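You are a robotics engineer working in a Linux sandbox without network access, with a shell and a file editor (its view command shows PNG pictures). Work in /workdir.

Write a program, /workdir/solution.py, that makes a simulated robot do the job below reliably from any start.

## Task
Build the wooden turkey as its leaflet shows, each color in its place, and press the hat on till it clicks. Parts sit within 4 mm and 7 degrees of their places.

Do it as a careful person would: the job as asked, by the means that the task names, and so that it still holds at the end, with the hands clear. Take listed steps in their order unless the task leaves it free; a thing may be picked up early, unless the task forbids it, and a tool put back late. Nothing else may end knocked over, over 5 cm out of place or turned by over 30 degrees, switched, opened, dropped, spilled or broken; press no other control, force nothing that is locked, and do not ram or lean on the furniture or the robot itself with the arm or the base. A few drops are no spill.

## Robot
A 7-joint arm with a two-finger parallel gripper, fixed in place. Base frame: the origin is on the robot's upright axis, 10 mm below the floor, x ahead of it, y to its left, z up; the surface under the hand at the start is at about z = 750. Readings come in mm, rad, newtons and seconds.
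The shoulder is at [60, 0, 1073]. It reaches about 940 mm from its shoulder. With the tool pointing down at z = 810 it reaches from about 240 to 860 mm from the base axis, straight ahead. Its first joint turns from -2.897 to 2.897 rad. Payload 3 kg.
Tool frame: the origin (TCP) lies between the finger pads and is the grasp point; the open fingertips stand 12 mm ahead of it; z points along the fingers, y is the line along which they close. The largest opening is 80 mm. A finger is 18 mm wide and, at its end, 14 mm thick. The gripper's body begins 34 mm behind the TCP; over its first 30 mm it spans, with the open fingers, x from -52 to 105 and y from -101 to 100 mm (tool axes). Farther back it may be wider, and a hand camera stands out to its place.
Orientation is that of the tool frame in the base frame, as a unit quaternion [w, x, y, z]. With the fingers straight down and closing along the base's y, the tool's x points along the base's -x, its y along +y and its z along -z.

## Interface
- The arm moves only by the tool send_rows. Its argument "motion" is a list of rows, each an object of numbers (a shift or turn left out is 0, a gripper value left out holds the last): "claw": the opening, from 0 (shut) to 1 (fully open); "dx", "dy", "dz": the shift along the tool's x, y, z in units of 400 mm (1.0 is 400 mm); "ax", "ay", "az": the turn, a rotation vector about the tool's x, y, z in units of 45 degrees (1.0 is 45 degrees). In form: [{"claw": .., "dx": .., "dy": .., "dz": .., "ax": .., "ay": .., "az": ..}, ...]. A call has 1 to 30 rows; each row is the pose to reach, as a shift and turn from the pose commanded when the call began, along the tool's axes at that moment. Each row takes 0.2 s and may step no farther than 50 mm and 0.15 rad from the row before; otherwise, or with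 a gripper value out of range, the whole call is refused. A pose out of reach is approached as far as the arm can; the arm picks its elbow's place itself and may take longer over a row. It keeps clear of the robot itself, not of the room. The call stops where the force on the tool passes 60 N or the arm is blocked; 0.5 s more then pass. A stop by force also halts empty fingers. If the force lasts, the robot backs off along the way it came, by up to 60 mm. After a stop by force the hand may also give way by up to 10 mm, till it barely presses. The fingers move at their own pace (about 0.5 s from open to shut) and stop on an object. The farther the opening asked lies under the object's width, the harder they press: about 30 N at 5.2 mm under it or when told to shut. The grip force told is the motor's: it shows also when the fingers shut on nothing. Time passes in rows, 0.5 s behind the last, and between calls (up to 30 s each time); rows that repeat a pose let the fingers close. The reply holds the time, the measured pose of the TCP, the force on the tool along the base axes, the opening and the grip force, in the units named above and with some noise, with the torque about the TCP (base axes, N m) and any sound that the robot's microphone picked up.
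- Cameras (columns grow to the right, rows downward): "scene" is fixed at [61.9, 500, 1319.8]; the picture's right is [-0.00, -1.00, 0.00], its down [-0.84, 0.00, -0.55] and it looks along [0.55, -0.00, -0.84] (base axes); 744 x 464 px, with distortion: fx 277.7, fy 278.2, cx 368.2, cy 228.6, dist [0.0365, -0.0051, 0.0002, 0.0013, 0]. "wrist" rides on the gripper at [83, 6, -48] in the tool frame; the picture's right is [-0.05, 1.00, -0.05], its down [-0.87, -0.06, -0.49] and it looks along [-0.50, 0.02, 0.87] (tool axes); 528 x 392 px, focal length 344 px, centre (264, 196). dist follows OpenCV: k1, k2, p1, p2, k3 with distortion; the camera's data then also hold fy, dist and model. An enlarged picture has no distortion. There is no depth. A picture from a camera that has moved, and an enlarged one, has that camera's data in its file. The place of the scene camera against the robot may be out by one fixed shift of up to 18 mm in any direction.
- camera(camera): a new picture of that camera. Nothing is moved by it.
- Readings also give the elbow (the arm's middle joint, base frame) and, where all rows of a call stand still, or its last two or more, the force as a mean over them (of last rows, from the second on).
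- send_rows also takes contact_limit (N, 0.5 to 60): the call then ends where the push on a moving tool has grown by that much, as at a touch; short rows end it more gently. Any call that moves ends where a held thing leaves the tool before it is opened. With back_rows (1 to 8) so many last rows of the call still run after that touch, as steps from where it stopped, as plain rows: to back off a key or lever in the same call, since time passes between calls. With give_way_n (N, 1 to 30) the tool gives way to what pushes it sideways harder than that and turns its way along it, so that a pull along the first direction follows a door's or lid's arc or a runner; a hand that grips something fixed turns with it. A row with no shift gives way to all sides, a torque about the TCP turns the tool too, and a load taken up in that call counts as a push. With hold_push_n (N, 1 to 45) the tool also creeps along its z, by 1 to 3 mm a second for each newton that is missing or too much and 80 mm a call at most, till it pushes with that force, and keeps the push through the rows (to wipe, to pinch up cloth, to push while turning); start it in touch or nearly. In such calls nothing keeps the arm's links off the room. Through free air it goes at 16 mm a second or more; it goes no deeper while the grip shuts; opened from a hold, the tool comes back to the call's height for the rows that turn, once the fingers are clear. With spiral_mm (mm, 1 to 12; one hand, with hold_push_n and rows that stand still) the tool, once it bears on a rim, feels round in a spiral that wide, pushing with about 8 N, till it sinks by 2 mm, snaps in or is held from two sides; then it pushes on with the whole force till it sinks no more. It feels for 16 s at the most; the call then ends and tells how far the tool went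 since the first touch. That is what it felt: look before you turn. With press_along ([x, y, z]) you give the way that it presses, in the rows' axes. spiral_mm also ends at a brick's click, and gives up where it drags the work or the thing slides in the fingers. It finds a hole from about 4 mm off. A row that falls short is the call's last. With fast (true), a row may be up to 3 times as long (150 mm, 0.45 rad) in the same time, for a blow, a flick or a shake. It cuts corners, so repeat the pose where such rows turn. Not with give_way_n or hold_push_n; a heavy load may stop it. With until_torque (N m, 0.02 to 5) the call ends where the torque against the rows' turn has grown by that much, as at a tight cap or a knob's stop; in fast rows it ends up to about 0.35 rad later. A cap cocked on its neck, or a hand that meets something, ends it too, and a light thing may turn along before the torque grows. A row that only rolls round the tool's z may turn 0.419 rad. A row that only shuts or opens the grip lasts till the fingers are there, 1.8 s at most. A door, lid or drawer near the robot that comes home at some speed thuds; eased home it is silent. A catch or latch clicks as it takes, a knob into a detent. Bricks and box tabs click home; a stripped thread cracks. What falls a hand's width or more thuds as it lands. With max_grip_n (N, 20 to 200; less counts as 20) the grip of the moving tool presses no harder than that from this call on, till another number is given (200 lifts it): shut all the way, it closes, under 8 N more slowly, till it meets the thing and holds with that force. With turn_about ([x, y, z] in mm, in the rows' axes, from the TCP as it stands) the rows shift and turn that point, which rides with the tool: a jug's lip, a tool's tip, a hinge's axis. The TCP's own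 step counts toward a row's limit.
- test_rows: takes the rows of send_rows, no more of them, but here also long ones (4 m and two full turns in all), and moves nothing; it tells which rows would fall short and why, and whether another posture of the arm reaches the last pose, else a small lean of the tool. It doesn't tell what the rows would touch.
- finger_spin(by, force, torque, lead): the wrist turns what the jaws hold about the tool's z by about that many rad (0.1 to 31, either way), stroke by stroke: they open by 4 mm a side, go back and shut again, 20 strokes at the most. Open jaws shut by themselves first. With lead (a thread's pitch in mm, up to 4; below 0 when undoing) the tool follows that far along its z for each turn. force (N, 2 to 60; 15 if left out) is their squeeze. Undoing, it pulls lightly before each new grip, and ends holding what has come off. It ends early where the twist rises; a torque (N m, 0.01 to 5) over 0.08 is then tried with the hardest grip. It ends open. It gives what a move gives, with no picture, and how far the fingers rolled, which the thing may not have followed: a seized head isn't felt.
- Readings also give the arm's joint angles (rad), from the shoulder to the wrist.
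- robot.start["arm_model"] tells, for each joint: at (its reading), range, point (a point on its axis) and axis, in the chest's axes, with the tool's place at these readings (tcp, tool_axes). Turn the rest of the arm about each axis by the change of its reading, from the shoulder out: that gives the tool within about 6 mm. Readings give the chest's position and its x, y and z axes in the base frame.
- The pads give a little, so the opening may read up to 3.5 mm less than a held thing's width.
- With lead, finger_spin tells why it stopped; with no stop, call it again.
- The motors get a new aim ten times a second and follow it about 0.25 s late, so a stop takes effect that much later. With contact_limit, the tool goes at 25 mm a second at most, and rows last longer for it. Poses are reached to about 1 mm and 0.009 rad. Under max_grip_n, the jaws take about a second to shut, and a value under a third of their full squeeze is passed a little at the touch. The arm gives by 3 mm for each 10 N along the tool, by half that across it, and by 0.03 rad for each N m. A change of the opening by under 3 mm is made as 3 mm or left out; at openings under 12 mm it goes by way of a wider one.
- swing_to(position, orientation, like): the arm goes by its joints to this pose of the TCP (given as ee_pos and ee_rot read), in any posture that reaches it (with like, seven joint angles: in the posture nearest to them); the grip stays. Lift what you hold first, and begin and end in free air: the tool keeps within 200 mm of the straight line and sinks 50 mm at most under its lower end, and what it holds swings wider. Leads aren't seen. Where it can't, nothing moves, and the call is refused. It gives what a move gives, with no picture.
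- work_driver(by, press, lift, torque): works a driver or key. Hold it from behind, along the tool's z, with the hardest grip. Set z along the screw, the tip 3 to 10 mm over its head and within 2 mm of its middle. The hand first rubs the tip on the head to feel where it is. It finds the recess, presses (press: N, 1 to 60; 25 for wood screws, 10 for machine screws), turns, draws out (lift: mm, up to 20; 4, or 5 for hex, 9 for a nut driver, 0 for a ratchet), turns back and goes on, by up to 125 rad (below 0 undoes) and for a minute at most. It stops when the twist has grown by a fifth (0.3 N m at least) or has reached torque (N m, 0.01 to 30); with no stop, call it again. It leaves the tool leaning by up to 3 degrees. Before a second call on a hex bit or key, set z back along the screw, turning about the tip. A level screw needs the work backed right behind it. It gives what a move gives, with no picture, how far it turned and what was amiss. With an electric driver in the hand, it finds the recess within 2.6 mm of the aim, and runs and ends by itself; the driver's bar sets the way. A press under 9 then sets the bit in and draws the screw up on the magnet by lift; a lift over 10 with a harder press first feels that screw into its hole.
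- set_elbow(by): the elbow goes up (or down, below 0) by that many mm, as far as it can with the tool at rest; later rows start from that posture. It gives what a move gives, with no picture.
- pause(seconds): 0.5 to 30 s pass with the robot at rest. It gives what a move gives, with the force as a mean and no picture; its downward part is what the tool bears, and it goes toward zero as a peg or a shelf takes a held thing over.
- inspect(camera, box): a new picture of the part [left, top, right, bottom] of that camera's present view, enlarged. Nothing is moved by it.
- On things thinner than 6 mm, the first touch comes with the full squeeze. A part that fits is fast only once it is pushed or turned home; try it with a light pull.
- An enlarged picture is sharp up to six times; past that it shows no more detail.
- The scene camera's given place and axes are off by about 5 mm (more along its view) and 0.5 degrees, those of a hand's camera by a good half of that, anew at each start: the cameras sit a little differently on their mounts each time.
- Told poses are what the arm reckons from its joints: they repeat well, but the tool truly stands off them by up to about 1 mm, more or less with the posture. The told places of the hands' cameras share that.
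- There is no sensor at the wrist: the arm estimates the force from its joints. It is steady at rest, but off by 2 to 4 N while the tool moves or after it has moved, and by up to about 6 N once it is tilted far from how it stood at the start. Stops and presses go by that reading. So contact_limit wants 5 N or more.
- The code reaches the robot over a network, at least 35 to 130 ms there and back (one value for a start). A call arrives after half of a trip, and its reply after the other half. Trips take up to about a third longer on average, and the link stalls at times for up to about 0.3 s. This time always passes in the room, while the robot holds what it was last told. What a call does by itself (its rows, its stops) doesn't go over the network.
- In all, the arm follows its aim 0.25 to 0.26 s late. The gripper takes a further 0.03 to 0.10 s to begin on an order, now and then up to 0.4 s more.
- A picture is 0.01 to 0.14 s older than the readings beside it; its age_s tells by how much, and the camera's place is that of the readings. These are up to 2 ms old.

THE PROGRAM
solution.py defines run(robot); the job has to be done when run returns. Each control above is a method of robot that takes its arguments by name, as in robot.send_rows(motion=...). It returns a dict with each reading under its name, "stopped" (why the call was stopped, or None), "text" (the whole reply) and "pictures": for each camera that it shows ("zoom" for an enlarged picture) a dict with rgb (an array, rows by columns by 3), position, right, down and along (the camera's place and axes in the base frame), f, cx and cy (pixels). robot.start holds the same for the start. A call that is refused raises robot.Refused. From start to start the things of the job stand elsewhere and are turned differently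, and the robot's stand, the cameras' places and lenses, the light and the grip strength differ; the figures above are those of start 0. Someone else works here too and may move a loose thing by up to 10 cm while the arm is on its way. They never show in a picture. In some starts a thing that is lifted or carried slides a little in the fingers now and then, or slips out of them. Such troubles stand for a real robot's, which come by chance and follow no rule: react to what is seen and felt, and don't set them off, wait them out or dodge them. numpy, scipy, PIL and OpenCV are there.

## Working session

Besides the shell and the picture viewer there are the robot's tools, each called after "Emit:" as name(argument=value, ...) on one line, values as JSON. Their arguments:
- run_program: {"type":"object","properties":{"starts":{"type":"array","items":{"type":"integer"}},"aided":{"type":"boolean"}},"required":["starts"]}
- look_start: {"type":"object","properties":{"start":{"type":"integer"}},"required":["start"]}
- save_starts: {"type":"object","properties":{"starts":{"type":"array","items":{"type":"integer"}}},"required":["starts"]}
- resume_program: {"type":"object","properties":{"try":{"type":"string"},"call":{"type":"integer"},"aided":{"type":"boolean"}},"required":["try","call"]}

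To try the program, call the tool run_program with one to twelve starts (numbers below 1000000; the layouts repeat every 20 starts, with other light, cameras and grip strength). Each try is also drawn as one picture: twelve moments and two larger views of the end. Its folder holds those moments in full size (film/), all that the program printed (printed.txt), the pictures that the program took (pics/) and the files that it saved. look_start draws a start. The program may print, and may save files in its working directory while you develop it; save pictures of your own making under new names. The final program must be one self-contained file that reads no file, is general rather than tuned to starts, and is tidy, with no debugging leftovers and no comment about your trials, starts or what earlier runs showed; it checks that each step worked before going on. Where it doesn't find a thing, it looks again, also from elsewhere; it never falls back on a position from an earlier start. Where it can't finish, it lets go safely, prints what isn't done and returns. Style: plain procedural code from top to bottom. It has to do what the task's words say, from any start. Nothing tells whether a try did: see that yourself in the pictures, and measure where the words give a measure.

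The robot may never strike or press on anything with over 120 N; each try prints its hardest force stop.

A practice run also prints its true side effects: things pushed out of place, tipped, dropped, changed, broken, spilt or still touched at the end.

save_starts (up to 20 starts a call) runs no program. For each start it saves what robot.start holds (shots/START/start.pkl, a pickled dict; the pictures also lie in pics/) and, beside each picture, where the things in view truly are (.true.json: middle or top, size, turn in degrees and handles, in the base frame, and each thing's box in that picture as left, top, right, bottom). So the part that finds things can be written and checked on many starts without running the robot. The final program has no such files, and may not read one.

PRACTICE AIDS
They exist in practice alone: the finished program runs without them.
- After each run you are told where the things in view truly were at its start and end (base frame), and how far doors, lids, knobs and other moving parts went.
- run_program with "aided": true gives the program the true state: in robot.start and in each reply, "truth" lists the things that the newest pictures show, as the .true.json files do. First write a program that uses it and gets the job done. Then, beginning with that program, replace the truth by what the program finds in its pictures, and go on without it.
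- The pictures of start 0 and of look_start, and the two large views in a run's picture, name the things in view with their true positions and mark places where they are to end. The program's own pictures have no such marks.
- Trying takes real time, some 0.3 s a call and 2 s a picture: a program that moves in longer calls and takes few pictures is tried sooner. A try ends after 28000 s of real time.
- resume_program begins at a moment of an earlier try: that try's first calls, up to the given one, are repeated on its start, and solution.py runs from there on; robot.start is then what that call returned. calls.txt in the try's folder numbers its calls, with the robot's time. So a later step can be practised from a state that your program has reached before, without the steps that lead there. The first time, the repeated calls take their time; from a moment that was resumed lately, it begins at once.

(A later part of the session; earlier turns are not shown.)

Emit:
run_program(starts=[103,112,119,100,102,104,105,106,108,115,118,101])

```text
start 103: the program ran to its end; ended at 1223 s after 776 calls; force stops 0; side effects: none; picture: runs/035_start103/film.png
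truly, at the start (base frame, mm): turkey body middle [555.0, 202.0, 796.0], turned 100.0 degrees; large red feather middle [364.0, 481.0, 817.0], turned -60.0 degrees; large orange feather middle [407.0, 406.0, 817.0], turned -60.0 degrees; large yellow feather middle [432.0, 570.0, 817.0], turned -60.0 degrees; large red feather middle [518.0, 421.0, 817.0], turned -60.0 degrees; large orange feather middle [475.0, 495.0, 817.0], turned -60.0 degrees; small cream feather middle [711.0, 56.0, 798.0], turned 131.0 degrees; small green feather middle [835.0, -59.0, 798.0], turned 129.0 degrees; small green feather middle [667.0, -188.0, 798.0], turned -51.0 degrees; small cream feather middle [677.0, -52.0, 798.0], turned 145.0 degrees; turkey wing middle [253.0, 453.0, 788.0], turned 120.0 degrees; turkey wing middle [762.0, 30.0, 788.0], turned -64.0 degrees; turkey head middle [768.0, -100.0, 768.0], turned -72.0 degrees; orange pumpkin middle [626.0, -73.0, 771.0], turned -84.0 degrees; white pumpkin middle [628.0, -281.0, 766.0], turned 74.0 degrees; turkey hat middle [313.0, 318.0, 766.0], turned 52.0 degrees
truly, at the end (base frame, mm): turkey body middle [555.0, 202.0, 796.0], turned 99.0 degrees; large red feather middle [498.0, 240.0, 878.0], turned -81.0 degrees; large orange feather middle [514.0, 148.0, 878.0], turned 99.0 degrees; large yellow feather middle [504.0, 193.0, 888.0], turned -80.0 degrees; large red feather middle [519.0, 112.0, 850.0], turned 99.0 degrees; large orange feather middle [493.0, 275.0, 850.0], turned -81.0 degrees; small cream feather middle [523.0, 251.0, 851.0], turned -81.0 degrees; small green feather middle [529.0, 218.0, 867.0], turned -81.0 degrees; small green feather middle [535.0, 178.0, 867.0], turned -81.0 degrees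; small cream feather middle [540.0, 145.0, 851.0], turned -81.0 degrees; turkey wing middle [575.0, 136.0, 821.0], turned 99.0 degrees; turkey wing middle [553.0, 271.0, 821.0], turned 99.0 degrees; turkey head middle [569.0, 204.0, 873.0], turned 101.0 degrees; orange pumpkin middle [615.0, 126.0, 785.0], turned -108.0 degrees; white pumpkin middle [587.0, 293.0, 785.0], turned 71.0 degrees; turkey hat middle [564.0, 204.0, 926.0], turned -27.0 degrees
royro cggc ow 0.986
The turkey is built.

start 112: the program ran to its end; ended at 1260 s after 786 calls; force stops 0; side effects: none; picture: runs/035_start112/film.png
truly, at the start (base frame, mm): turkey body middle [534.0, 431.0, 789.0], turned -156.0 degrees; large orange feather middle [249.0, 552.0, 809.0], turned -37.0 degrees; large orange feather middle [275.0, 656.0, 809.0], turned -37.0 degrees; large yellow feather middle [210.0, 705.0, 809.0], turned -37.0 degrees; large red feather middle [183.0, 601.0, 809.0], turned -37.0 degrees; large red feather middle [341.0, 606.0, 809.0], turned -37.0 degrees; small cream feather middle [850.0, 276.0, 791.0], turned 145.0 degrees; small green feather middle [675.0, 255.0, 791.0], turned 141.0 degrees; small green feather middle [783.0, 324.0, 791.0], turned 145.0 degrees; small cream feather middle [708.0, 97.0, 791.0], turned 153.0 degrees; turkey wing middle [112.0, 514.0, 781.0], turned 156.0 degrees; turkey wing middle [703.0, 352.0, 781.0], turned 155.0 degrees; turkey head middle [702.0, 215.0, 767.0], turned -19.0 degrees; white pumpkin middle [648.0, 160.0, 766.0], turned -19.0 degrees; orange pumpkin middle [211.0, 441.0, 766.0], turned -40.0 degrees; turkey hat middle [764.0, 292.0, 761.0], turned -128.0 degrees
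truly, at the end (base frame, mm): turkey body middle [438.0, 388.0, 789.0], turned -156.0 degrees; large orange feather middle [530.0, 377.0, 841.0], turned -156.0 degrees; large orange feather middle [499.0, 363.0, 867.0], turned -156.0 degrees; large yellow feather middle [459.0, 343.0, 877.0], turned -156.0 degrees; large red feather middle [418.0, 326.0, 867.0], turned 24.0 degrees; large red feather middle [387.0, 311.0, 841.0], turned 24.0 degrees; small cream feather middle [401.0, 346.0, 841.0], turned 24.0 degrees; small green feather middle [465.0, 375.0, 856.0], turned 24.0 degrees; small green feather middle [430.0, 359.0, 856.0], turned 24.0 degrees; small cream feather middle [495.0, 389.0, 841.0], turned 24.0 degrees; turkey wing middle [494.0, 422.0, 812.0], turned -155.0 degrees; turkey wing middle [376.0, 369.0, 812.0], turned -156.0 degrees; turkey head middle [433.0, 400.0, 863.0], turned -154.0 degrees; white pumpkin middle [494.0, 461.0, 779.0], turned 41.0 degrees; orange pumpkin middle [347.0, 394.0, 779.0], turned 63.0 degrees; turkey hat middle [435.0, 396.0, 913.0], turned -3.0 degrees
ooyrr cggc wo 0.937
The turkey is built.

start 119: the program ran to its end; ended at 1716 s after 1339 calls; force stops 0; side effects: none; picture: runs/035_start119/film.png
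truly, at the start (base frame, mm): turkey body middle [494.0, 421.0, 797.0], turned 114.0 degrees; large red feather middle [239.0, 637.0, 818.0], turned -53.0 degrees; large orange feather middle [291.0, 567.0, 818.0], turned -53.0 degrees; large yellow feather middle [298.0, 733.0, 818.0], turned -53.0 degrees; large red feather middle [400.0, 595.0, 818.0], turned -53.0 degrees; large orange feather middle [349.0, 664.0, 818.0], turned -53.0 degrees; small cream feather middle [597.0, 8.0, 799.0], turned 132.0 degrees; small green feather middle [110.0, 587.0, 799.0], turned -70.0 degrees; small green feather middle [642.0, 274.0, 799.0], turned -48.0 degrees; small cream feather middle [740.0, 138.0, 799.0], turned -40.0 degrees; turkey wing middle [573.0, 165.0, 789.0], turned 116.0 degrees; turkey wing middle [701.0, 236.0, 789.0], turned -63.0 degrees; turkey head middle [616.0, 103.0, 769.0], turned -23.0 degrees; white pumpkin middle [649.0, 218.0, 772.0], turned -23.0 degrees; orange pumpkin middle [640.0, 19.0, 772.0], turned 149.0 degrees; turkey hat middle [211.0, 496.0, 768.0], turned 137.0 degrees
truly, at the end (base frame, mm): turkey body middle [459.0, 405.0, 797.0], turned 114.0 degrees; large red feather middle [239.0, 637.0, 818.0], turned -53.0 degrees; large orange feather middle [378.0, 459.0, 851.0], turned -66.0 degrees; large yellow feather middle [298.0, 733.0, 818.0], turned -53.0 degrees; large orange feather middle [353.0, 613.0, 764.0], turned 32.0 degrees; small cream feather middle [597.0, 8.0, 799.0], turned 132.0 degrees; small green feather middle [110.0, 587.0, 799.0], turned -70.0 degrees; small green feather middle [642.0, 274.0, 799.0], turned -48.0 degrees; small cream feather middle [740.0, 138.0, 799.0], turned -40.0 degrees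; turkey wing middle [573.0, 165.0, 789.0], turned 116.0 degrees; turkey wing middle [701.0, 236.0, 789.0], turned -63.0 degrees; turkey head middle [616.0, 103.0, 769.0], turned -23.0 degrees; white pumpkin middle [649.0, 218.0, 772.0], turned -23.0 degrees; orange pumpkin middle [640.0, 19.0, 772.0], turned 149.0 degrees; turkey hat middle [211.0, 496.0, 768.0], turned 137.0 degrees; large feather rack middle [259.0, 597.0, 759.0], turned -53.0 degrees
royro cggc wo 0.989
Trouble: the orange large slipped out of the fingers
Trouble: no way was found to bring a orange large to its place
Trouble: no way was found to bring a orange large to its place
Trouble: no way was found to bring a orange large to its place
Trouble: no way was found to bring a orange large to its place
Trouble: no way was found to bring a orange large to its place
Trouble: no way was found to bring a orange large to its place
Trouble: no way was found to bring a orange large to its place
Trouble: no way was found to bring a orange large to its place
Trouble: no way was found to bring a orange large to its place
Trouble: no way was found to bring a orange large to its place
Trouble: no way was found to bring a orange large to its place
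Trouble: no way was found to bring a orange large to its place
Trouble: no way was found to bring a orange large to its place
Trouble: no way was found to bring a orange large to its place
Trouble: no way was found to bring a orange large to its place
Not done: orange large, red large, yellow large, cream small, cream small, green small, green small, dark wing, dark wing, brown head, black hat, white pumpkin, orange pumpkin

start 100: the program ran to its end; ended at 1201 s after 738 calls; force stops 0; side effects: none; picture: runs/035_start100/film.png
truly, at the start (base frame, mm): turkey body middle [423.0, 423.0, 800.0], turned 125.0 degrees; large orange feather middle [235.0, 598.0, 820.0], turned -48.0 degrees; large red feather middle [340.0, 635.0, 820.0], turned -48.0 degrees; large yellow feather middle [225.0, 763.0, 820.0], turned -48.0 degrees; large orange feather middle [282.0, 699.0, 820.0], turned -48.0 degrees; large red feather middle [177.0, 663.0, 820.0], turned -48.0 degrees; small green feather middle [565.0, 264.0, 801.0], turned -60.0 degrees; small green feather middle [58.0, 598.0, 801.0], turned -49.0 degrees; small cream feather middle [723.0, 218.0, 801.0], turned -40.0 degrees; small cream feather middle [689.0, 266.0, 801.0], turned -54.0 degrees; turkey wing middle [639.0, 335.0, 791.0], turned 127.0 degrees; turkey wing middle [537.0, 69.0, 791.0], turned 133.0 degrees; turkey head middle [679.0, 172.0, 769.0], turned 159.0 degrees; orange pumpkin middle [161.0, 480.0, 775.0], turned 57.0 degrees; white pumpkin middle [454.0, 146.0, 775.0], turned 1.0 degrees; turkey hat middle [622.0, 101.0, 770.0], turned -26.0 degrees
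truly, at the end (base frame, mm): turkey body middle [422.0, 422.0, 800.0], turned 125.0 degrees; large orange feather middle [429.0, 326.0, 853.0], turned 125.0 degrees; large red feather middle [334.0, 460.0, 853.0], turned -55.0 degrees; large yellow feather middle [379.0, 392.0, 891.0], turned -55.0 degrees; large orange feather middle [354.0, 431.0, 881.0], turned -55.0 degrees; large red feather middle [408.0, 355.0, 881.0], turned 125.0 degrees; small green feather middle [434.0, 365.0, 854.0], turned -55.0 degrees; small green feather middle [415.0, 392.0, 870.0], turned 125.0 degrees; small cream feather middle [391.0, 425.0, 870.0], turned 125.0 degrees; small cream feather middle [372.0, 452.0, 854.0], turned 125.0 degrees; turkey wing middle [468.0, 372.0, 824.0], turned -55.0 degrees; turkey wing middle [389.0, 482.0, 824.0], turned -55.0 degrees; turkey head middle [433.0, 431.0, 876.0], turned 126.0 degrees; orange pumpkin middle [508.0, 380.0, 789.0], turned -5.0 degrees; white pumpkin middle [410.0, 517.0, 789.0], turned 22.0 degrees; turkey hat middle [429.0, 428.0, 929.0], turned 20.0 degrees
oryor ggcc ow 0.979
The turkey is built.

start 102: the program ran to its end; ended at 2289 s after 1477 calls; force stops 0; side effects: none; picture: runs/035_start102/film.png
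truly, at the start (base frame, mm): turkey body middle [651.0, 110.0, 787.0], turned -164.0 degrees; large red feather middle [466.0, 442.0, 807.0], turned -77.0 degrees; large orange feather middle [485.0, 363.0, 807.0], turned -77.0 degrees; large yellow feather middle [552.0, 504.0, 807.0], turned -77.0 degrees; large red feather middle [589.0, 347.0, 807.0], turned -77.0 degrees; large orange feather middle [570.0, 425.0, 807.0], turned -77.0 degrees; small cream feather middle [752.0, -154.0, 789.0], turned -74.0 degrees; small green feather middle [753.0, -242.0, 789.0], turned 103.0 degrees; small green feather middle [693.0, -88.0, 789.0], turned -69.0 degrees; small cream feather middle [344.0, 467.0, 789.0], turned -75.0 degrees; turkey wing middle [632.0, -145.0, 779.0], turned -78.0 degrees; turkey wing middle [538.0, -290.0, 779.0], turned 99.0 degrees; turkey head middle [636.0, -397.0, 751.0], turned -63.0 degrees; white pumpkin middle [594.0, -254.0, 764.0], turned 115.0 degrees; orange pumpkin middle [368.0, 318.0, 764.0], turned -21.0 degrees; turkey hat middle [701.0, -257.0, 760.0], turned 56.0 degrees
truly, at the end (base frame, mm): turkey body middle [586.0, 92.0, 787.0], turned -165.0 degrees; large red feather middle [556.0, 35.0, 864.0], turned 15.0 degrees; large orange feather middle [524.0, 26.0, 838.0], turned 15.0 degrees; large yellow feather middle [599.0, 45.0, 873.0], turned -165.0 degrees; large red feather middle [673.0, 67.0, 838.0], turned -165.0 degrees; large orange feather middle [641.0, 58.0, 864.0], turned -165.0 degrees; small cream feather middle [752.0, -154.0, 789.0], turned -74.0 degrees; small green feather middle [753.0, -242.0, 789.0], turned 103.0 degrees; small green feather middle [693.0, -88.0, 789.0], turned -69.0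 degrees; small cream feather middle [641.0, 84.0, 838.0], turned 15.0 degrees; turkey wing middle [632.0, -145.0, 779.0], turned -78.0 degrees; turkey wing middle [538.0, -290.0, 779.0], turned 99.0 degrees; turkey head middle [636.0, -397.0, 751.0], turned -63.0 degrees; white pumpkin middle [594.0, -254.0, 764.0], turned 115.0 degrees; orange pumpkin middle [368.0, 318.0, 764.0], turned -21.0 degrees; turkey hat middle [701.0, -257.0, 760.0], turned 56.0 degrees
royro cggc wo 0.921
Trouble: no way was found to bring a cream small to its place
Trouble: no way was found to bring a cream small to its place
Trouble: no way was found to bring a cream small to its place
Trouble: no cream small was found
Trouble: no way was found to bring a cream small to its place
Trouble: no way was found to bring a cream small to its place
Trouble: no cream small was found
Trouble: no way was found to bring a cream small to its place
Trouble: no way was found to bring a cream small to its place
Trouble: no way was found to bring a cream small to its place
Trouble: no way was found to bring a cream small to its place
Trouble: no way was found to bring a cream small to its place
Trouble: no way was found to bring a cream small to its place
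Trouble: no way was found to bring a cream small to its place
Trouble: no way was found to bring a cream small to its place
Trouble: no cream small was found
Not done: cream small, green small, green small, dark wing, dark wing, brown head, black hat, white pumpkin, orange pumpkin

start 104: the program ran to its end; ended at 1229 s after 770 calls; force stops 0; side effects: none; picture: runs/035_start104/film.png
truly, at the start (base frame, mm): turkey body middle [423.0, 499.0, 790.0], turned -120.0 degrees; large red feather middle [290.0, 646.0, 810.0], turned -31.0 degrees; large orange feather middle [217.0, 689.0, 810.0], turned -31.0 degrees; large yellow feather middle [145.0, 731.0, 810.0], turned -31.0 degrees; large red feather middle [129.0, 623.0, 810.0], turned -31.0 degrees; large orange feather middle [202.0, 579.0, 810.0], turned -31.0 degrees; small green feather middle [613.0, 302.0, 791.0], turned 165.0 degrees; small cream feather middle [658.0, 403.0, 791.0], turned -17.0 degrees; small green feather middle [701.0, 167.0, 791.0], turned -15.0 degrees; small cream feather middle [48.0, 545.0, 791.0], turned -31.0 degrees; turkey wing middle [605.0, 382.0, 782.0], turned -34.0 degrees; turkey wing middle [761.0, 348.0, 782.0], turned -25.0 degrees; turkey head middle [756.0, 271.0, 762.0], turned 159.0 degrees; orange pumpkin middle [169.0, 469.0, 766.0], turned -136.0 degrees; white pumpkin middle [692.0, 341.0, 766.0], turned 89.0 degrees; turkey hat middle [575.0, 218.0, 761.0], turned 26.0 degrees
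truly, at the end (base frame, mm): turkey body middle [389.0, 441.0, 790.0], turned -120.0 degrees; large red feather middle [472.0, 487.0, 843.0], turned -120.0 degrees; large orange feather middle [455.0, 456.0, 870.0], turned -120.0 degrees; large yellow feather middle [434.0, 416.0, 880.0], turned -120.0 degrees; large red feather middle [409.0, 377.0, 870.0], turned 60.0 degrees; large orange feather middle [391.0, 347.0, 843.0], turned 60.0 degrees; small green feather middle [399.0, 413.0, 859.0], turned 60.0 degrees; small cream feather middle [382.0, 384.0, 844.0], turned 60.0 degrees; small green feather middle [436.0, 476.0, 844.0], turned -120.0 degrees; small cream feather middle [419.0, 447.0, 859.0], turned -120.0 degrees; turkey wing middle [415.0, 504.0, 814.0], turned -120.0 degrees; turkey wing middle [348.0, 388.0, 814.0], turned -120.0 degrees; turkey head middle [378.0, 448.0, 866.0], turned -121.0 degrees; orange pumpkin middle [391.0, 536.0, 779.0], turned -57.0 degrees; white pumpkin middle [308.0, 392.0, 779.0], turned 68.0 degrees; turkey hat middle [381.0, 445.0, 917.0], turned 4.0 degrees
royro gcgc ow 0.964
The turkey is built.

start 105: the program ran to its end; ended at 1372 s after 842 calls; force stops 0; side effects: none; picture: runs/035_start105/film.png
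truly, at the start (base frame, mm): turkey body middle [538.0, 217.0, 785.0], turned 60.0 degrees; large orange feather middle [377.0, 462.0, 805.0], turned -58.0 degrees; large red feather middle [270.0, 443.0, 805.0], turned -58.0 degrees; large yellow feather middle [333.0, 531.0, 805.0], turned -58.0 degrees; large red feather middle [421.0, 392.0, 805.0], turned -58.0 degrees; large orange feather middle [315.0, 373.0, 805.0], turned -58.0 degrees; small green feather middle [724.0, -21.0, 787.0], turned 139.0 degrees; small cream feather middle [191.0, 416.0, 787.0], turned 106.0 degrees; small cream feather middle [770.0, -71.0, 787.0], turned 150.0 degrees; small green feather middle [651.0, -175.0, 787.0], turned -36.0 degrees; turkey wing middle [665.0, 66.0, 777.0], turned 136.0 degrees; turkey wing middle [626.0, -35.0, 777.0], turned -44.0 degrees; turkey head middle [635.0, -105.0, 758.0], turned 157.0 degrees; white pumpkin middle [244.0, 298.0, 761.0], turned 104.0 degrees; orange pumpkin middle [539.0, -77.0, 761.0], turned 0.0 degrees; turkey hat middle [617.0, -236.0, 757.0], turned 172.0 degrees
truly, at the end (base frame, mm): turkey body middle [504.0, 160.0, 785.0], turned 60.0 degrees; large orange feather middle [502.0, 253.0, 837.0], turned -120.0 degrees; large red feather middle [485.0, 223.0, 864.0], turned -120.0 degrees; large yellow feather middle [460.0, 185.0, 874.0], turned -120.0 degrees; large red feather middle [440.0, 145.0, 864.0], turned 60.0 degrees; large orange feather middle [423.0, 114.0, 837.0], turned -120.0 degrees; small green feather middle [510.0, 216.0, 838.0], turned -120.0 degrees; small cream feather middle [494.0, 188.0, 853.0], turned 60.0 degrees; small cream feather middle [475.0, 154.0, 853.0], turned 60.0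 degrees; small green feather middle [458.0, 126.0, 838.0], turned 60.0 degrees; turkey wing middle [479.0, 98.0, 809.0], turned 60.0 degrees; turkey wing middle [544.0, 212.0, 809.0], turned 60.0 degrees; turkey head middle [515.0, 153.0, 860.0], turned 60.0 degrees; white pumpkin middle [502.0, 67.0, 775.0], turned -26.0 degrees; orange pumpkin middle [583.0, 208.0, 775.0], turned 16.0 degrees; turkey hat middle [511.0, 155.0, 910.0], turned 33.0 degrees
oryro gccg wo 0.948
The turkey is built.

start 106: the program ran to its end; ended at 2725 s after 1682 calls; force stops 0; side effects: none; picture: runs/035_start106/film.png
truly, at the start (base frame, mm): turkey body middle [425.0, 396.0, 778.0], turned -121.0 degrees; large red feather middle [149.0, 646.0, 798.0], turned -44.0 degrees; large orange feather middle [208.0, 589.0, 798.0], turned -44.0 degrees; large yellow feather middle [188.0, 745.0, 798.0], turned -44.0 degrees; large red feather middle [305.0, 632.0, 798.0], turned -44.0 degrees; large orange feather middle [247.0, 688.0, 798.0], turned -44.0 degrees; small cream feather middle [698.0, 166.0, 780.0], turned 149.0 degrees; small green feather middle [571.0, 37.0, 780.0], turned -42.0 degrees; small green feather middle [36.0, 582.0, 780.0], turned -51.0 degrees; small cream feather middle [532.0, 211.0, 780.0], turned 126.0 degrees; turkey wing middle [627.0, 235.0, 770.0], turned -34.0 degrees; turkey wing middle [610.0, 279.0, 770.0], turned -57.0 degrees; turkey head middle [515.0, 17.0, 747.0], turned -34.0 degrees; white pumpkin middle [674.0, 54.0, 748.0], turned -7.0 degrees; orange pumpkin middle [123.0, 487.0, 755.0], turned 22.0 degrees; turkey hat middle [469.0, 88.0, 750.0], turned -20.0 degrees
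truly, at the end (base frame, mm): turkey body middle [403.0, 411.0, 778.0], turned -121.0 degrees; large red feather middle [421.0, 348.0, 856.0], turned -121.0 degrees; large orange feather middle [403.0, 319.0, 830.0], turned -121.0 degrees; large yellow feather middle [446.0, 385.0, 866.0], turned -121.0 degrees; large red feather middle [484.0, 453.0, 830.0], turned -121.0 degrees; large orange feather middle [467.0, 424.0, 856.0], turned -121.0 degrees; small cream feather middle [448.0, 443.0, 830.0], turned 59.0 degrees; small green feather middle [432.0, 416.0, 845.0], turned 59.0 degrees; small green feather middle [412.0, 383.0, 845.0], turned -121.0 degrees; small cream feather middle [395.0, 355.0, 830.0], turned -121.0 degrees; turkey wing middle [429.0, 471.0, 802.0], turned 59.0 degrees; turkey wing middle [362.0, 360.0, 802.0], turned 59.0 degrees; turkey head middle [392.0, 417.0, 852.0], turned -120.0 degrees; white pumpkin middle [406.0, 502.0, 768.0], turned -64.0 degrees; orange pumpkin middle [324.0, 364.0, 768.0], turned 120.0 degrees; turkey hat middle [395.0, 415.0, 902.0], turned -178.0 degrees
royro cggc wo 0.934
Trouble: no way was found to bring a dark wing to its place
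Trouble: no way was found to bring a dark wing to its place
Trouble: no way was found to bring a dark wing to its place
Trouble: no way was found to bring a dark wing to its place
Trouble: no way was found to bring a dark wing to its place
Trouble: no way was found to bring a dark wing to its place
Trouble: no way was found to bring a dark wing to its place
Trouble: no way was found to bring a dark wing to its place
Trouble: no way was found to bring a dark wing to its place
Trouble: no way was found to bring a dark wing to its place
Trouble: no way was found to bring a dark wing to its place
Trouble: no way was found to bring a dark wing to its place
Trouble: no way was found to bring a dark wing to its place
The turkey is built.

start 108: the program ran to its end; ended at 1879 s after 1233 calls; force stops 0; side effects: none; picture: runs/035_start108/film.png
truly, at the start (base frame, mm): turkey body middle [405.0, 420.0, 791.0], turned 122.0 degrees; large orange feather middle [176.0, 544.0, 812.0], turned -41.0 degrees; large red feather middle [277.0, 595.0, 812.0], turned -41.0 degrees; large yellow feather middle [146.0, 709.0, 812.0], turned -41.0 degrees; large orange feather middle [211.0, 652.0, 812.0], turned -41.0 degrees; large red feather middle [109.0, 602.0, 812.0], turned -41.0 degrees; small green feather middle [543.0, 198.0, 793.0], turned 155.0 degrees; small green feather middle [13.0, 538.0, 793.0], turned -40.0 degrees; small cream feather middle [652.0, 275.0, 793.0], turned 146.0 degrees; small cream feather middle [580.0, 323.0, 793.0], turned 146.0 degrees; turkey wing middle [742.0, 211.0, 783.0], turned -20.0 degrees; turkey wing middle [597.0, 75.0, 783.0], turned 141.0 degrees; turkey head middle [603.0, 134.0, 762.0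], turned 7.0 degrees; orange pumpkin middle [108.0, 442.0, 766.0], turned -41.0 degrees; white pumpkin middle [482.0, 148.0, 766.0], turned -29.0 degrees; turkey hat middle [563.0, 20.0, 761.0], turned -75.0 degrees
truly, at the end (base frame, mm): turkey body middle [405.0, 420.0, 791.0], turned 122.0 degrees; large orange feather middle [405.0, 322.0, 846.0], turned 122.0 degrees; large red feather middle [317.0, 465.0, 846.0], turned -58.0 degrees; large yellow feather middle [359.0, 393.0, 884.0], turned -58.0 degrees; large orange feather middle [336.0, 434.0, 873.0], turned -58.0 degrees; large red feather middle [385.0, 353.0, 873.0], turned 122.0 degrees; small green feather middle [395.0, 390.0, 862.0], turned -58.0 degrees; small green feather middle [414.0, 362.0, 846.0], turned -58.0 degrees; small cream feather middle [356.0, 455.0, 846.0], turned -58.0 degrees; small cream feather middle [373.0, 425.0, 862.0], turned 122.0 degrees; turkey wing middle [448.0, 366.0, 816.0], turned -58.0 degrees; turkey wing middle [376.0, 484.0, 816.0], turned -58.0 degrees; turkey head middle [417.0, 428.0, 869.0], turned 122.0 degrees; orange pumpkin middle [489.0, 372.0, 780.0], turned 134.0 degrees; white pumpkin middle [400.0, 518.0, 780.0], turned -177.0 degrees; turkey hat middle [412.0, 425.0, 922.0], turned -91.0 degrees
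oryor ggcc ow 0.998
Trouble: the dark wing slipped out of the fingers
Trouble: the orange pumpkin slipped out of the fingers
Trouble: the white pumpkin slipped out of the fingers
Trouble: the white pumpkin slipped out of the fingers
The turkey is built.

start 115: the program ran to its end; ended at 1296 s after 848 calls; force stops 0; side effects: none; picture: runs/035_start115/film.png
truly, at the start (base frame, mm): turkey body middle [479.0, 166.0, 789.0], turned 51.0 degrees; large orange feather middle [336.0, 375.0, 809.0], turned -54.0 degrees; large orange feather middle [392.0, 468.0, 809.0], turned -54.0 degrees; large yellow feather middle [344.0, 535.0, 809.0], turned -54.0 degrees; large red feather middle [286.0, 443.0, 809.0], turned -54.0 degrees; large red feather middle [441.0, 400.0, 809.0], turned -54.0 degrees; small cream feather middle [628.0, -241.0, 790.0], turned -59.0 degrees; small green feather middle [791.0, -100.0, 790.0], turned -55.0 degrees; small green feather middle [630.0, -80.0, 790.0], turned 140.0 degrees; small cream feather middle [742.0, -33.0, 790.0], turned 126.0 degrees; turkey wing middle [165.0, 396.0, 781.0], turned 123.0 degrees; turkey wing middle [692.0, 34.0, 781.0], turned -54.0 degrees; turkey head middle [694.0, -46.0, 761.0], turned 162.0 degrees; white pumpkin middle [754.0, -164.0, 765.0], turned -165.0 degrees; orange pumpkin middle [252.0, 284.0, 765.0], turned -42.0 degrees; turkey hat middle [690.0, -206.0, 760.0], turned -28.0 degrees
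truly, at the end (base frame, mm): turkey body middle [479.0, 166.0, 789.0], turned 51.0 degrees; large orange feather middle [391.0, 133.0, 841.0], turned -129.0 degrees; large orange feather middle [412.0, 161.0, 868.0], turned -129.0 degrees; large yellow feather middle [439.0, 198.0, 878.0], turned -129.0 degrees; large red feather middle [469.0, 231.0, 868.0], turned -129.0 degrees; large red feather middle [491.0, 259.0, 841.0], turned -129.0 degrees; small cream feather middle [428.0, 139.0, 842.0], turned 51.0 degrees; small green feather middle [448.0, 165.0, 857.0], turned -129.0 degrees; small green feather middle [473.0, 195.0, 857.0], turned 51.0 degrees; small cream feather middle [493.0, 221.0, 842.0], turned 51.0 degrees; turkey wing middle [444.0, 109.0, 813.0], turned 51.0 degrees; turkey wing middle [526.0, 212.0, 813.0], turned 51.0 degrees; turkey head middle [488.0, 157.0, 864.0], turned 51.0 degrees; white pumpkin middle [462.0, 74.0, 779.0], turned -7.0 degrees; orange pumpkin middle [565.0, 202.0, 779.0], turned -110.0 degrees; turkey hat middle [485.0, 160.0, 915.0], turned -114.0 degrees
ooyrr cggc wo 0.956
Trouble: the fingers missed the brown head
The turkey is built.

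start 118: the program ran to its end; ended at 1266 s after 806 calls; force stops 0; side effects: none; picture: runs/035_start118/film.png
truly, at the start (base frame, mm): turkey body middle [494.0, 272.0, 780.0], turned -64.0 degrees; large red feather middle [287.0, 535.0, 799.0], turned -57.0 degrees; large orange feather middle [438.0, 487.0, 799.0], turned -57.0 degrees; large yellow feather middle [348.0, 624.0, 799.0], turned -57.0 degrees; large red feather middle [333.0, 466.0, 799.0], turned -57.0 degrees; large orange feather middle [393.0, 555.0, 799.0], turned -57.0 degrees; small cream feather middle [697.0, 63.0, 781.0], turned -58.0 degrees; small green feather middle [740.0, -7.0, 781.0], turned 122.0 degrees; small green feather middle [653.0, 133.0, 781.0], turned -58.0 degrees; small cream feather middle [568.0, -83.0, 781.0], turned -58.0 degrees; turkey wing middle [183.0, 501.0, 772.0], turned -57.0 degrees; turkey wing middle [590.0, 47.0, 772.0], turned -58.0 degrees; turkey head middle [642.0, -133.0, 746.0], turned 88.0 degrees; white pumpkin middle [643.0, 34.0, 756.0], turned 166.0 degrees; orange pumpkin middle [240.0, 405.0, 756.0], turned 178.0 degrees; turkey hat middle [492.0, -52.0, 751.0], turned 18.0 degrees
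truly, at the end (base frame, mm): turkey body middle [495.0, 277.0, 780.0], turned -63.0 degrees; large red feather middle [558.0, 258.0, 858.0], turned 117.0 degrees; large orange feather middle [518.0, 338.0, 858.0], turned 117.0 degrees; large yellow feather middle [538.0, 298.0, 867.0], turned -63.0 degrees; large red feather middle [502.0, 369.0, 831.0], turned -63.0 degrees; large orange feather middle [573.0, 227.0, 831.0], turned -63.0 degrees; small cream feather middle [492.0, 333.0, 832.0], turned 117.0 degrees; small green feather middle [507.0, 304.0, 847.0], turned 117.0 degrees; small green feather middle [524.0, 270.0, 847.0], turned -63.0 degrees; small cream feather middle [538.0, 241.0, 832.0], turned -63.0 degrees; turkey wing middle [458.0, 331.0, 803.0], turned 117.0 degrees; turkey wing middle [516.0, 214.0, 803.0], turned -63.0 degrees; turkey head middle [483.0, 271.0, 853.0], turned -64.0 degrees; white pumpkin middle [419.0, 330.0, 769.0], turned 155.0 degrees; orange pumpkin middle [492.0, 184.0, 769.0], turned 12.0 degrees; turkey hat middle [487.0, 273.0, 904.0], turned -87.0 degrees
royro cggc wo 0.942
The turkey is built.

start 101: the program ran to its end; ended at 1363 s after 841 calls; force stops 0; side effects: none; picture: runs/035_start101/film.png
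truly, at the start (base frame, mm): turkey body middle [559.0, 131.0, 788.0], turned -159.0 degrees; large red feather middle [407.0, 483.0, 809.0], turned -70.0 degrees; large orange feather middle [520.0, 478.0, 809.0], turned -70.0 degrees; large yellow feather middle [493.0, 560.0, 809.0], turned -70.0 degrees; large red feather middle [553.0, 398.0, 809.0], turned -70.0 degrees; large orange feather middle [440.0, 402.0, 809.0], turned -70.0 degrees; small green feather middle [626.0, 38.0, 790.0], turned 130.0 degrees; small cream feather middle [674.0, -63.0, 790.0], turned -62.0 degrees; small green feather middle [539.0, -216.0, 790.0], turned 134.0 degrees; small cream feather middle [270.0, 490.0, 790.0], turned 108.0 degrees; turkey wing middle [543.0, -75.0, 780.0], turned 131.0 degrees; turkey wing middle [721.0, -117.0, 780.0], turned -54.0 degrees; turkey head middle [584.0, -17.0, 760.0], turned -6.0 degrees; orange pumpkin middle [334.0, 320.0, 764.0], turned -102.0 degrees; white pumpkin middle [528.0, -135.0, 764.0], turned 147.0 degrees; turkey hat middle [445.0, -221.0, 759.0], turned 55.0 degrees
truly, at the end (base frame, mm): turkey body middle [560.0, 132.0, 788.0], turned -159.0 degrees; large red feather middle [534.0, 68.0, 870.0], turned 21.0 degrees; large orange feather middle [622.0, 101.0, 870.0], turned -159.0 degrees; large yellow feather middle [578.0, 82.0, 881.0], turned -159.0 degrees; large red feather middle [655.0, 114.0, 843.0], turned -159.0 degrees; large orange feather middle [500.0, 55.0, 843.0], turned 21.0 degrees; small green feather middle [549.0, 102.0, 859.0], turned 21.0 degrees; small cream feather middle [517.0, 90.0, 843.0], turned 21.0 degrees; small green feather middle [619.0, 129.0, 843.0], turned 21.0 degrees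; small cream feather middle [587.0, 117.0, 859.0], turned 21.0 degrees; turkey wing middle [621.0, 164.0, 813.0], turned 21.0 degrees; turkey wing middle [493.0, 115.0, 813.0], turned -159.0 degrees; turkey head middle [555.0, 144.0, 866.0], turned -159.0 degrees; orange pumpkin middle [622.0, 205.0, 778.0], turned -52.0 degrees; white pumpkin middle [464.0, 144.0, 778.0], turned -42.0 degrees; turkey hat middle [557.0, 140.0, 919.0], turned -48.0 degrees
royro gcgc ow 0.988
Trouble: the orange pumpkin is not under the hand
The turkey is built.
```

```bash
cd /workdir; grep -n "TROUBLE" runs/035_start119/log.txt | head -2 | cut -c1-250; awk '/TROUBLE/{c++} c<2' runs/035_start119/log.txt | tail -42 | sed -E "s/  +/ /g" | cut -c1-220
```

```text
49:[219|30] TROUBLE call 161 the orange large slipped out of the fingers 0.0 ['run:1923', 'build:1864', 'advance:1796', 'fetch:1551', 'move:703', 'try_move:699', 'note:685']
72:[366|41] TROUBLE call 274 no way was found to bring a orange large to its place 13.9 ['run:1923', 'build:1864', 'advance:1791', 'next_move:1773']
[152|28] EXAMINE red large 35 [0.86, 0.86, 0.86, 0.07, 0.06] [ 0.2 0.2 0.4 0.2 -0. 1. ] at [400.6 594.4 817.3] lean 1.7
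[152|28] FETCH call 113 red large cost 0.5 w 5.9 tilt 15 to body
[156|28] follow red large [36] [0.93, 0.93] [ 0. 0.3 -0. 0.3 0. 0.5] 
[159|28] follow red large [37] [0.94, 0.93] [ 0.8 0.2 -0.1 0. -0.2 0. ] 
[168|28] hold 38 [0.9, 0.9, 0.9, 0.82] [-0.7 -0.2 -0.1 0.1 0.4 0.1] w 5.9 
[168|28] PUT call 126 red large cost 0.5 to body
[174|28] hold 39 [0.88, 0.88, 0.83, 0.88] [-0. 0. -0. -0. -0. -0.] w 5.9 
[174|28] follow body [39] [0.94, 0.94] [ 0.4 0. 0.1 -0. 0. -0.1] 
[180|29] hold 40 [0.9, 0.9, 0.89, 0.9] [0. 0. 0. 0. 0. 0.] w 5.9 
[180|29] follow body [39, 40] [0.93, 0.93] [ 0. 0.1 -0.1 -0. 0. -0. ] 
[188|29] hold 41 [0.92, 0.92, 0.89, 0.92] [0. 0. 0. 0. 0. 0.] w 5.9 
[188|29] follow body [41] [0.92, 0.92] [ 0.2 0.1 -0.2 0. -0. 0.1] 
[188|29] set_in True [-0.2 0.1 -0.3] 
[188|29] release F [ 0.8 -1.3 3.5]
[192|29] ADV call 140
[204|30] EXAMINE orange large 44 [0.83, 0.83, 0.83, 0.06, 0.09] [-0.1 -0.1 -0.2 0.2 0.3 1.8] at [349.3 663.6 817.3] lean 1.7
[204|30] FETCH call 150 orange large cost 0.3 w 5.9 tilt 15 to body
[208|30] follow orange large [45] [0.94, 0.94] [ 0.6 0.2 -0. 0.2 -0.1 0.4] 
[211|30] follow orange large [46] [0.94, 0.94] [ 0.5 -0. -0.2 -0. -0.4 0.1] 
[219|30] TROUBLE call 161 the orange large slipped out of the fingers 0.0 ['run:1923', 'build:1864', 'advance:1796', 'fetch:1551', 'move:703', 'try_move:699', 'note:685']
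[281|33] BODY 64 [0.9, 0.9, 0.38, 0.37] [-0.3 0.1 -0.1 -0. 0. 0. ]
[302|33] follow body [65, 66, 67, 68] [0.89, 0.89] [-0.1 -0.1 0.1 0. 0. -0.1] 
[302|34] follow red large [65, 66, 67, 68] [0.98, 0.98] [-0.6 0.2 -0.1 -0. 3.1 -0.9] 
[302|35] find large orange 0.72 (array([353., 612., 765.]), 85)
[302|38] PUSHBODY None
[302|38] ADV call 230
[318|39] EXAMINE orange large 71 [0.84, 0.84, 0.84, 0.06, 0.11] [ 0.2 0.3 0.4 0.1 -0. 0.1] at [291.5 566.7 817.3] lean 1.6
[318|40] FETCH call 239 orange large cost 0.4 w 5.9 tilt 15 to body
[322|40] follow orange large [72] [0.91, 0.91] [ 0.4 0.3 0. 0.2 -0.1 0.4] 
[325|40] follow orange large [73] [0.94, 0.94] [ 0.5 -0.2 -0.1 -0. -0.3 -0.1] 
[334|40] hold 74 [0.91, 0.91, 0.91, 0.87] [-0.4 -0.2 -0. 0. 0.2 0.3] w 5.9 
[334|40] PUT call 252 orange large cost 0.4 to body
[337|40] hold 75 [0.87, 0.87, 0.86, 0.87] [-0. -0. 0. 0. 0. -0.] w 5.9 
[337|40] follow body [75] [0.94, 0.94] [-0.3 -0.3 0.4 -0. -0. 0.1] 
[343|40] hold 76 [0.9, 0.9, 0.9, 0.9] [-0. 0. -0. 0. 0. -0.] w 5.9 
[343|40] follow body [75, 76] [0.94, 0.94] [ 0.2 0.1 0.2 0. -0. -0. ] 
[350|40] hold 77 [0.92, 0.92, 0.9, 0.92] [-0. 0. 0. 0. 0. -0.] w 5.9 
[350|40] follow body [77] [0.93, 0.93] [ 0.2 0.4 -0.2 0. -0. -0.1] 
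[350|40] set_in True [-0.3 -0.7 -0.5] 
[350|40] release F [-2.7 2.2 0.5]
[355|40] ADV call 265
[366|41] EXAMINE orange large 80 [0.82, 0.88, 0.03, 0.81, 0.31] [ 0.2 0.7 -0.1 1. -0.1 8.7] at [353. 612.5 764.1] lean 86.2
```

View /workdir/runs/035_start119/film.png

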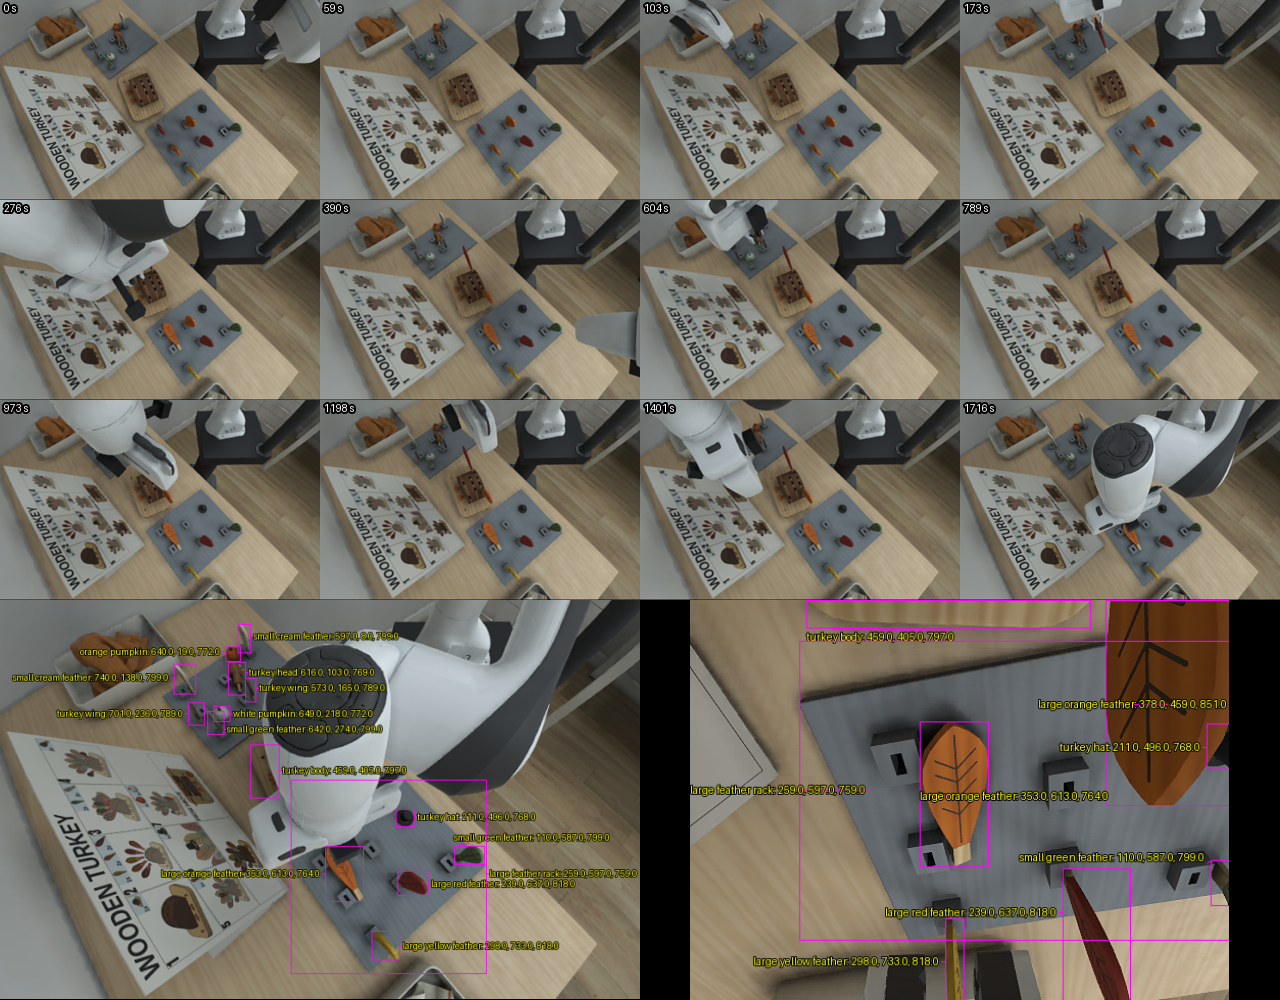

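```bash
cd /workdir; for r in 102 106; do echo == $r; awk '/TROUBLE/{c++} c<2' runs/035_start$r/log.txt | grep -E "find|EXAM|FETCH|PUT|TROUBLE|BODY|MEASURE" | tail -22 | sed -E "s/  +/ /g" | cut -c1-200; done; echo; grep -E "EXAM|FETCH|PUT|PUSHBODY [0-9]" runs/035_start106/log.txt | tail -32 | head -22| sed -E "s/  +/ /g" | cut -c1-200
```

```text
== 102
[262|114] FETCH call 148 orange large cost 2.3 w 5.5 tilt 45 to body
[282|115] PUT call 161 orange large cost 2.3 to body
[321|116] EXAMINE orange large 53 [0.85, 0.85, 0.85, 0.05, 0.1] [-0.2 0.6 -0. 0.3 0.1 1.1] at [569.7 425.2 806.5] lean 1.5
[321|116] FETCH call 183 orange large cost 0.1 w 5.5 tilt 0 to body
[337|116] PUT call 196 orange large cost 0.1 to body
[371|117] EXAMINE red large 62 [0.78, 0.77, 0.78, 0.06, 0.14] [ 0.2 0.6 0.5 0.1 -0.1 -0.2] at [465.9 442.4 806.6] lean 1.5
[371|118] FETCH call 218 red large cost 0.6 w 5.5 tilt 15 to body
[403|119] MEASURE 69 [0.81, 0.8, 0.8] [ 0.7 -0.1 2.4 -0.2 -0.7 -0. ] 
[403|119] PUT call 245 red large cost 0.5 to body
[442|120] EXAMINE yellow large 75 [0.88, 0.87, 0.88, 0.05, 0.13] [-0.2 0.1 0. 0. 0.1 0.3] at [551.1 503.4 806.5] lean 1.6
[442|121] FETCH call 267 yellow large cost 0.8 w 5.5 tilt 15 to body
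[459|121] PUT call 280 yellow large cost 0.8 to body
[520|123] EXAMINE cream small 88 [0.32, 0.28, 0.1, 0.23, 0.31] [-10.2 -1.4 5. 1.3 -2.7 9.5] at [318.2 341.5 734.4] lean 93.2
[520|123] TROUBLE call 314 no way was found to bring a cream small to its place 13.5 ['run:1923', 'build:1864', 'advance:1791', 'next_move:1773']
[587|125] BODY 106 [0.88, 0.86, 0.56, 0.57] [-0. 0. -0.5 -0. 0. 0. ]
[609|134] find small cream 0.5 (array([344., 466., 788.]), 0)
[609|142] find small cream 0.33 (array([ 464., -155., 745.]), 83)
[609|145] PUSHBODY None
[644|148] EXAMINE cream small 113 [0.61, 0.61, 0.61, 0.04, 0.15] [-0.3 -0. 0.3 -0.1 0.5 -0.2] at [343.9 466.5 788.8] lean 0.1
[644|150] FETCH call 390 cream small cost 1.6 w 31.3 tilt 33 to body
[664|150] PUT call 403 cream small cost 1.6 to body
[709|151] EXAMINE cream small 122 [0.38, 0.28, 0.13, 0.32, 0.33] [ -4.1 0.2 2.6 0.2 -16.6 8.2] at [ 467.2 -151.3 729.3] lean 99.7
== 106
[300|67] PUT call 196 orange large cost 0.1 to body
[333|68] EXAMINE red large 62 [0.86, 0.86, 0.86, 0.07, 0.09] [-0.3 1.2 -0.7 -0.9 0.1 0.2] at [146.9 644. 797.7] lean 0.1
[333|69] FETCH call 218 red large cost 0.8 w 5.6 tilt 15 to body
[349|69] PUT call 231 red large cost 0.8 to body
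[382|70] EXAMINE yellow large 71 [0.82, 0.82, 0.82, 0.05, 0.1] [-0.1 1.3 -0.7 -1.2 -0.2 -0.7] at [185.8 742.3 798. ] lean 0.1
[382|70] FETCH call 253 yellow large cost 1.0 w 5.6 tilt 15 to body
[398|70] PUT call 266 yellow large cost 1.0 to body
[452|76] EXAMINE cream small 84 [0.83, 0.83, 0.83, 0.09, 0.11] [ 0.3 -0.1 -0.1 0.1 -0.2 0.1] at [697.5 165.6 779.4] lean 0.1
[452|78] FETCH call 300 cream small cost 2.3 w 32.0 tilt 34 to body
[471|78] PUT call 314 cream small cost 2.3 to body
[513|79] EXAMINE cream small 93 [0.89, 0.89, 0.89, 0.08, 0.17] [ 0.2 -1.1 -0.8 -0.3 -0.1 1. ] at [531.6 210.9 779.3] lean 0.1
[513|82] FETCH call 340 cream small cost 4.0 w 32.0 tilt 13 to body
[531|82] PUT call 353 cream small cost 4.0 to body
[577|88] EXAMINE green small 102 [0.75, 0.75, 0.75, 0.13, 0.09] [ 0. -0. -0.5 0.2 -0.2 -1.1] at [571.4 36.7 779.4] lean 0.1
[577|91] FETCH call 379 green small cost 1.7 w 5.6 tilt 0 to body
[597|91] PUT call 392 green small cost 1.7 to body
[633|92] EXAMINE green small 111 [0.81, 0.81, 0.81, 0.06, 0.1] [-0.1 1.3 -0.6 0.1 -0. 1.1] at [ 34.4 581.1 779.6] lean 0.1
[633|94] FETCH call 416 green small cost 3.7 w 5.6 tilt 0 to body
[651|94] PUT call 429 green small cost 3.7 to body
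[690|169] TROUBLE call 455 no way was found to bring a dark wing to its place 13.9 ['run:1923', 'build:1864', 'advance:1788', 'next_move:1773']
[777|171] BODY 139 [0.85, 0.81, 0.56, 0.55] [ 0.3 -0.1 0.4 -0. 0. 0. ]
[795|177] PUSHBODY None

[513|82] FETCH call 340 cream small cost 4.0 w 32.0 tilt 13 to body
[531|82] PUT call 353 cream small cost 4.0 to body
[577|88] EXAMINE green small 102 [0.75, 0.75, 0.75, 0.13, 0.09] [ 0. -0. -0.5 0.2 -0.2 -1.1] at [571.4 36.7 779.4] lean 0.1
[577|91] FETCH call 379 green small cost 1.7 w 5.6 tilt 0 to body
[597|91] PUT call 392 green small cost 1.7 to body
[633|92] EXAMINE green small 111 [0.81, 0.81, 0.81, 0.06, 0.1] [-0.1 1.3 -0.6 0.1 -0. 1.1] at [ 34.4 581.1 779.6] lean 0.1
[633|94] FETCH call 416 green small cost 3.7 w 5.6 tilt 0 to body
[651|94] PUT call 429 green small cost 3.7 to body
[2092|1284] EXAMINE dark wing 410 [0.9, 0.9, 0.9, 0.12, 0.23] [ 0.2 0.2 -0.2 0.4 -0.3 -0.3] at [626.5 234.7 769.9] lean 0.1
[2133|1322] FETCH call 1344 dark wing cost 11.9 w 5.6 tilt 0 to holder
[2150|1322] PUT call 1357 dark wing cost 11.9 to holder
[2209|1397] EXAMINE dark wing 421 [0.85, 0.84, 0.84, 0.09, 0.15] [-0.1 0.9 -2.2 0.4 -0.3 -0.5] at [570.9 36.3 770.1] lean 0.2
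[2209|1437] FETCH call 1377 dark wing cost 10.8 w 33.9 tilt 68 to body
[2257|1437] PUT call 1391 dark wing cost 10.8 to body
[2296|1439] EXAMINE dark wing 430 [0.87, 0.87, 0.87, 0.17, 0.2] [-0.4 0.4 -0.1 0.4 0.2 -0.4] at [609.8 278.4 770.2] lean 0.2
[2296|1441] FETCH call 1417 dark wing cost 4.0 w 33.9 tilt 39 to body
[2316|1442] PUT call 1430 dark wing cost 4.0 to body
[2372|1445] EXAMINE brown head 443 [0.89, 0.89, 0.88, 0.89] [-0.1 -0.8 0.2 -0.3 0. 1.1] at [514.6 16.8 747.5] lean 92.5
[2392|1453] FETCH call 1476 brown head cost 4.8 w 35.7 tilt 20 to holder
[2407|1453] PUT call 1489 brown head cost 4.8 to holder
[2442|1454] EXAMINE brown head 454 [0.89, 0.89, 0.16] [-0.1 0.4 -1.6 0.3 -0.4 1.2] at [555.7 193.4 784. ] lean 0.2
[2442|1458] FETCH call 1511 brown head cost 0.6 w 33.6 tilt 10 to body
```

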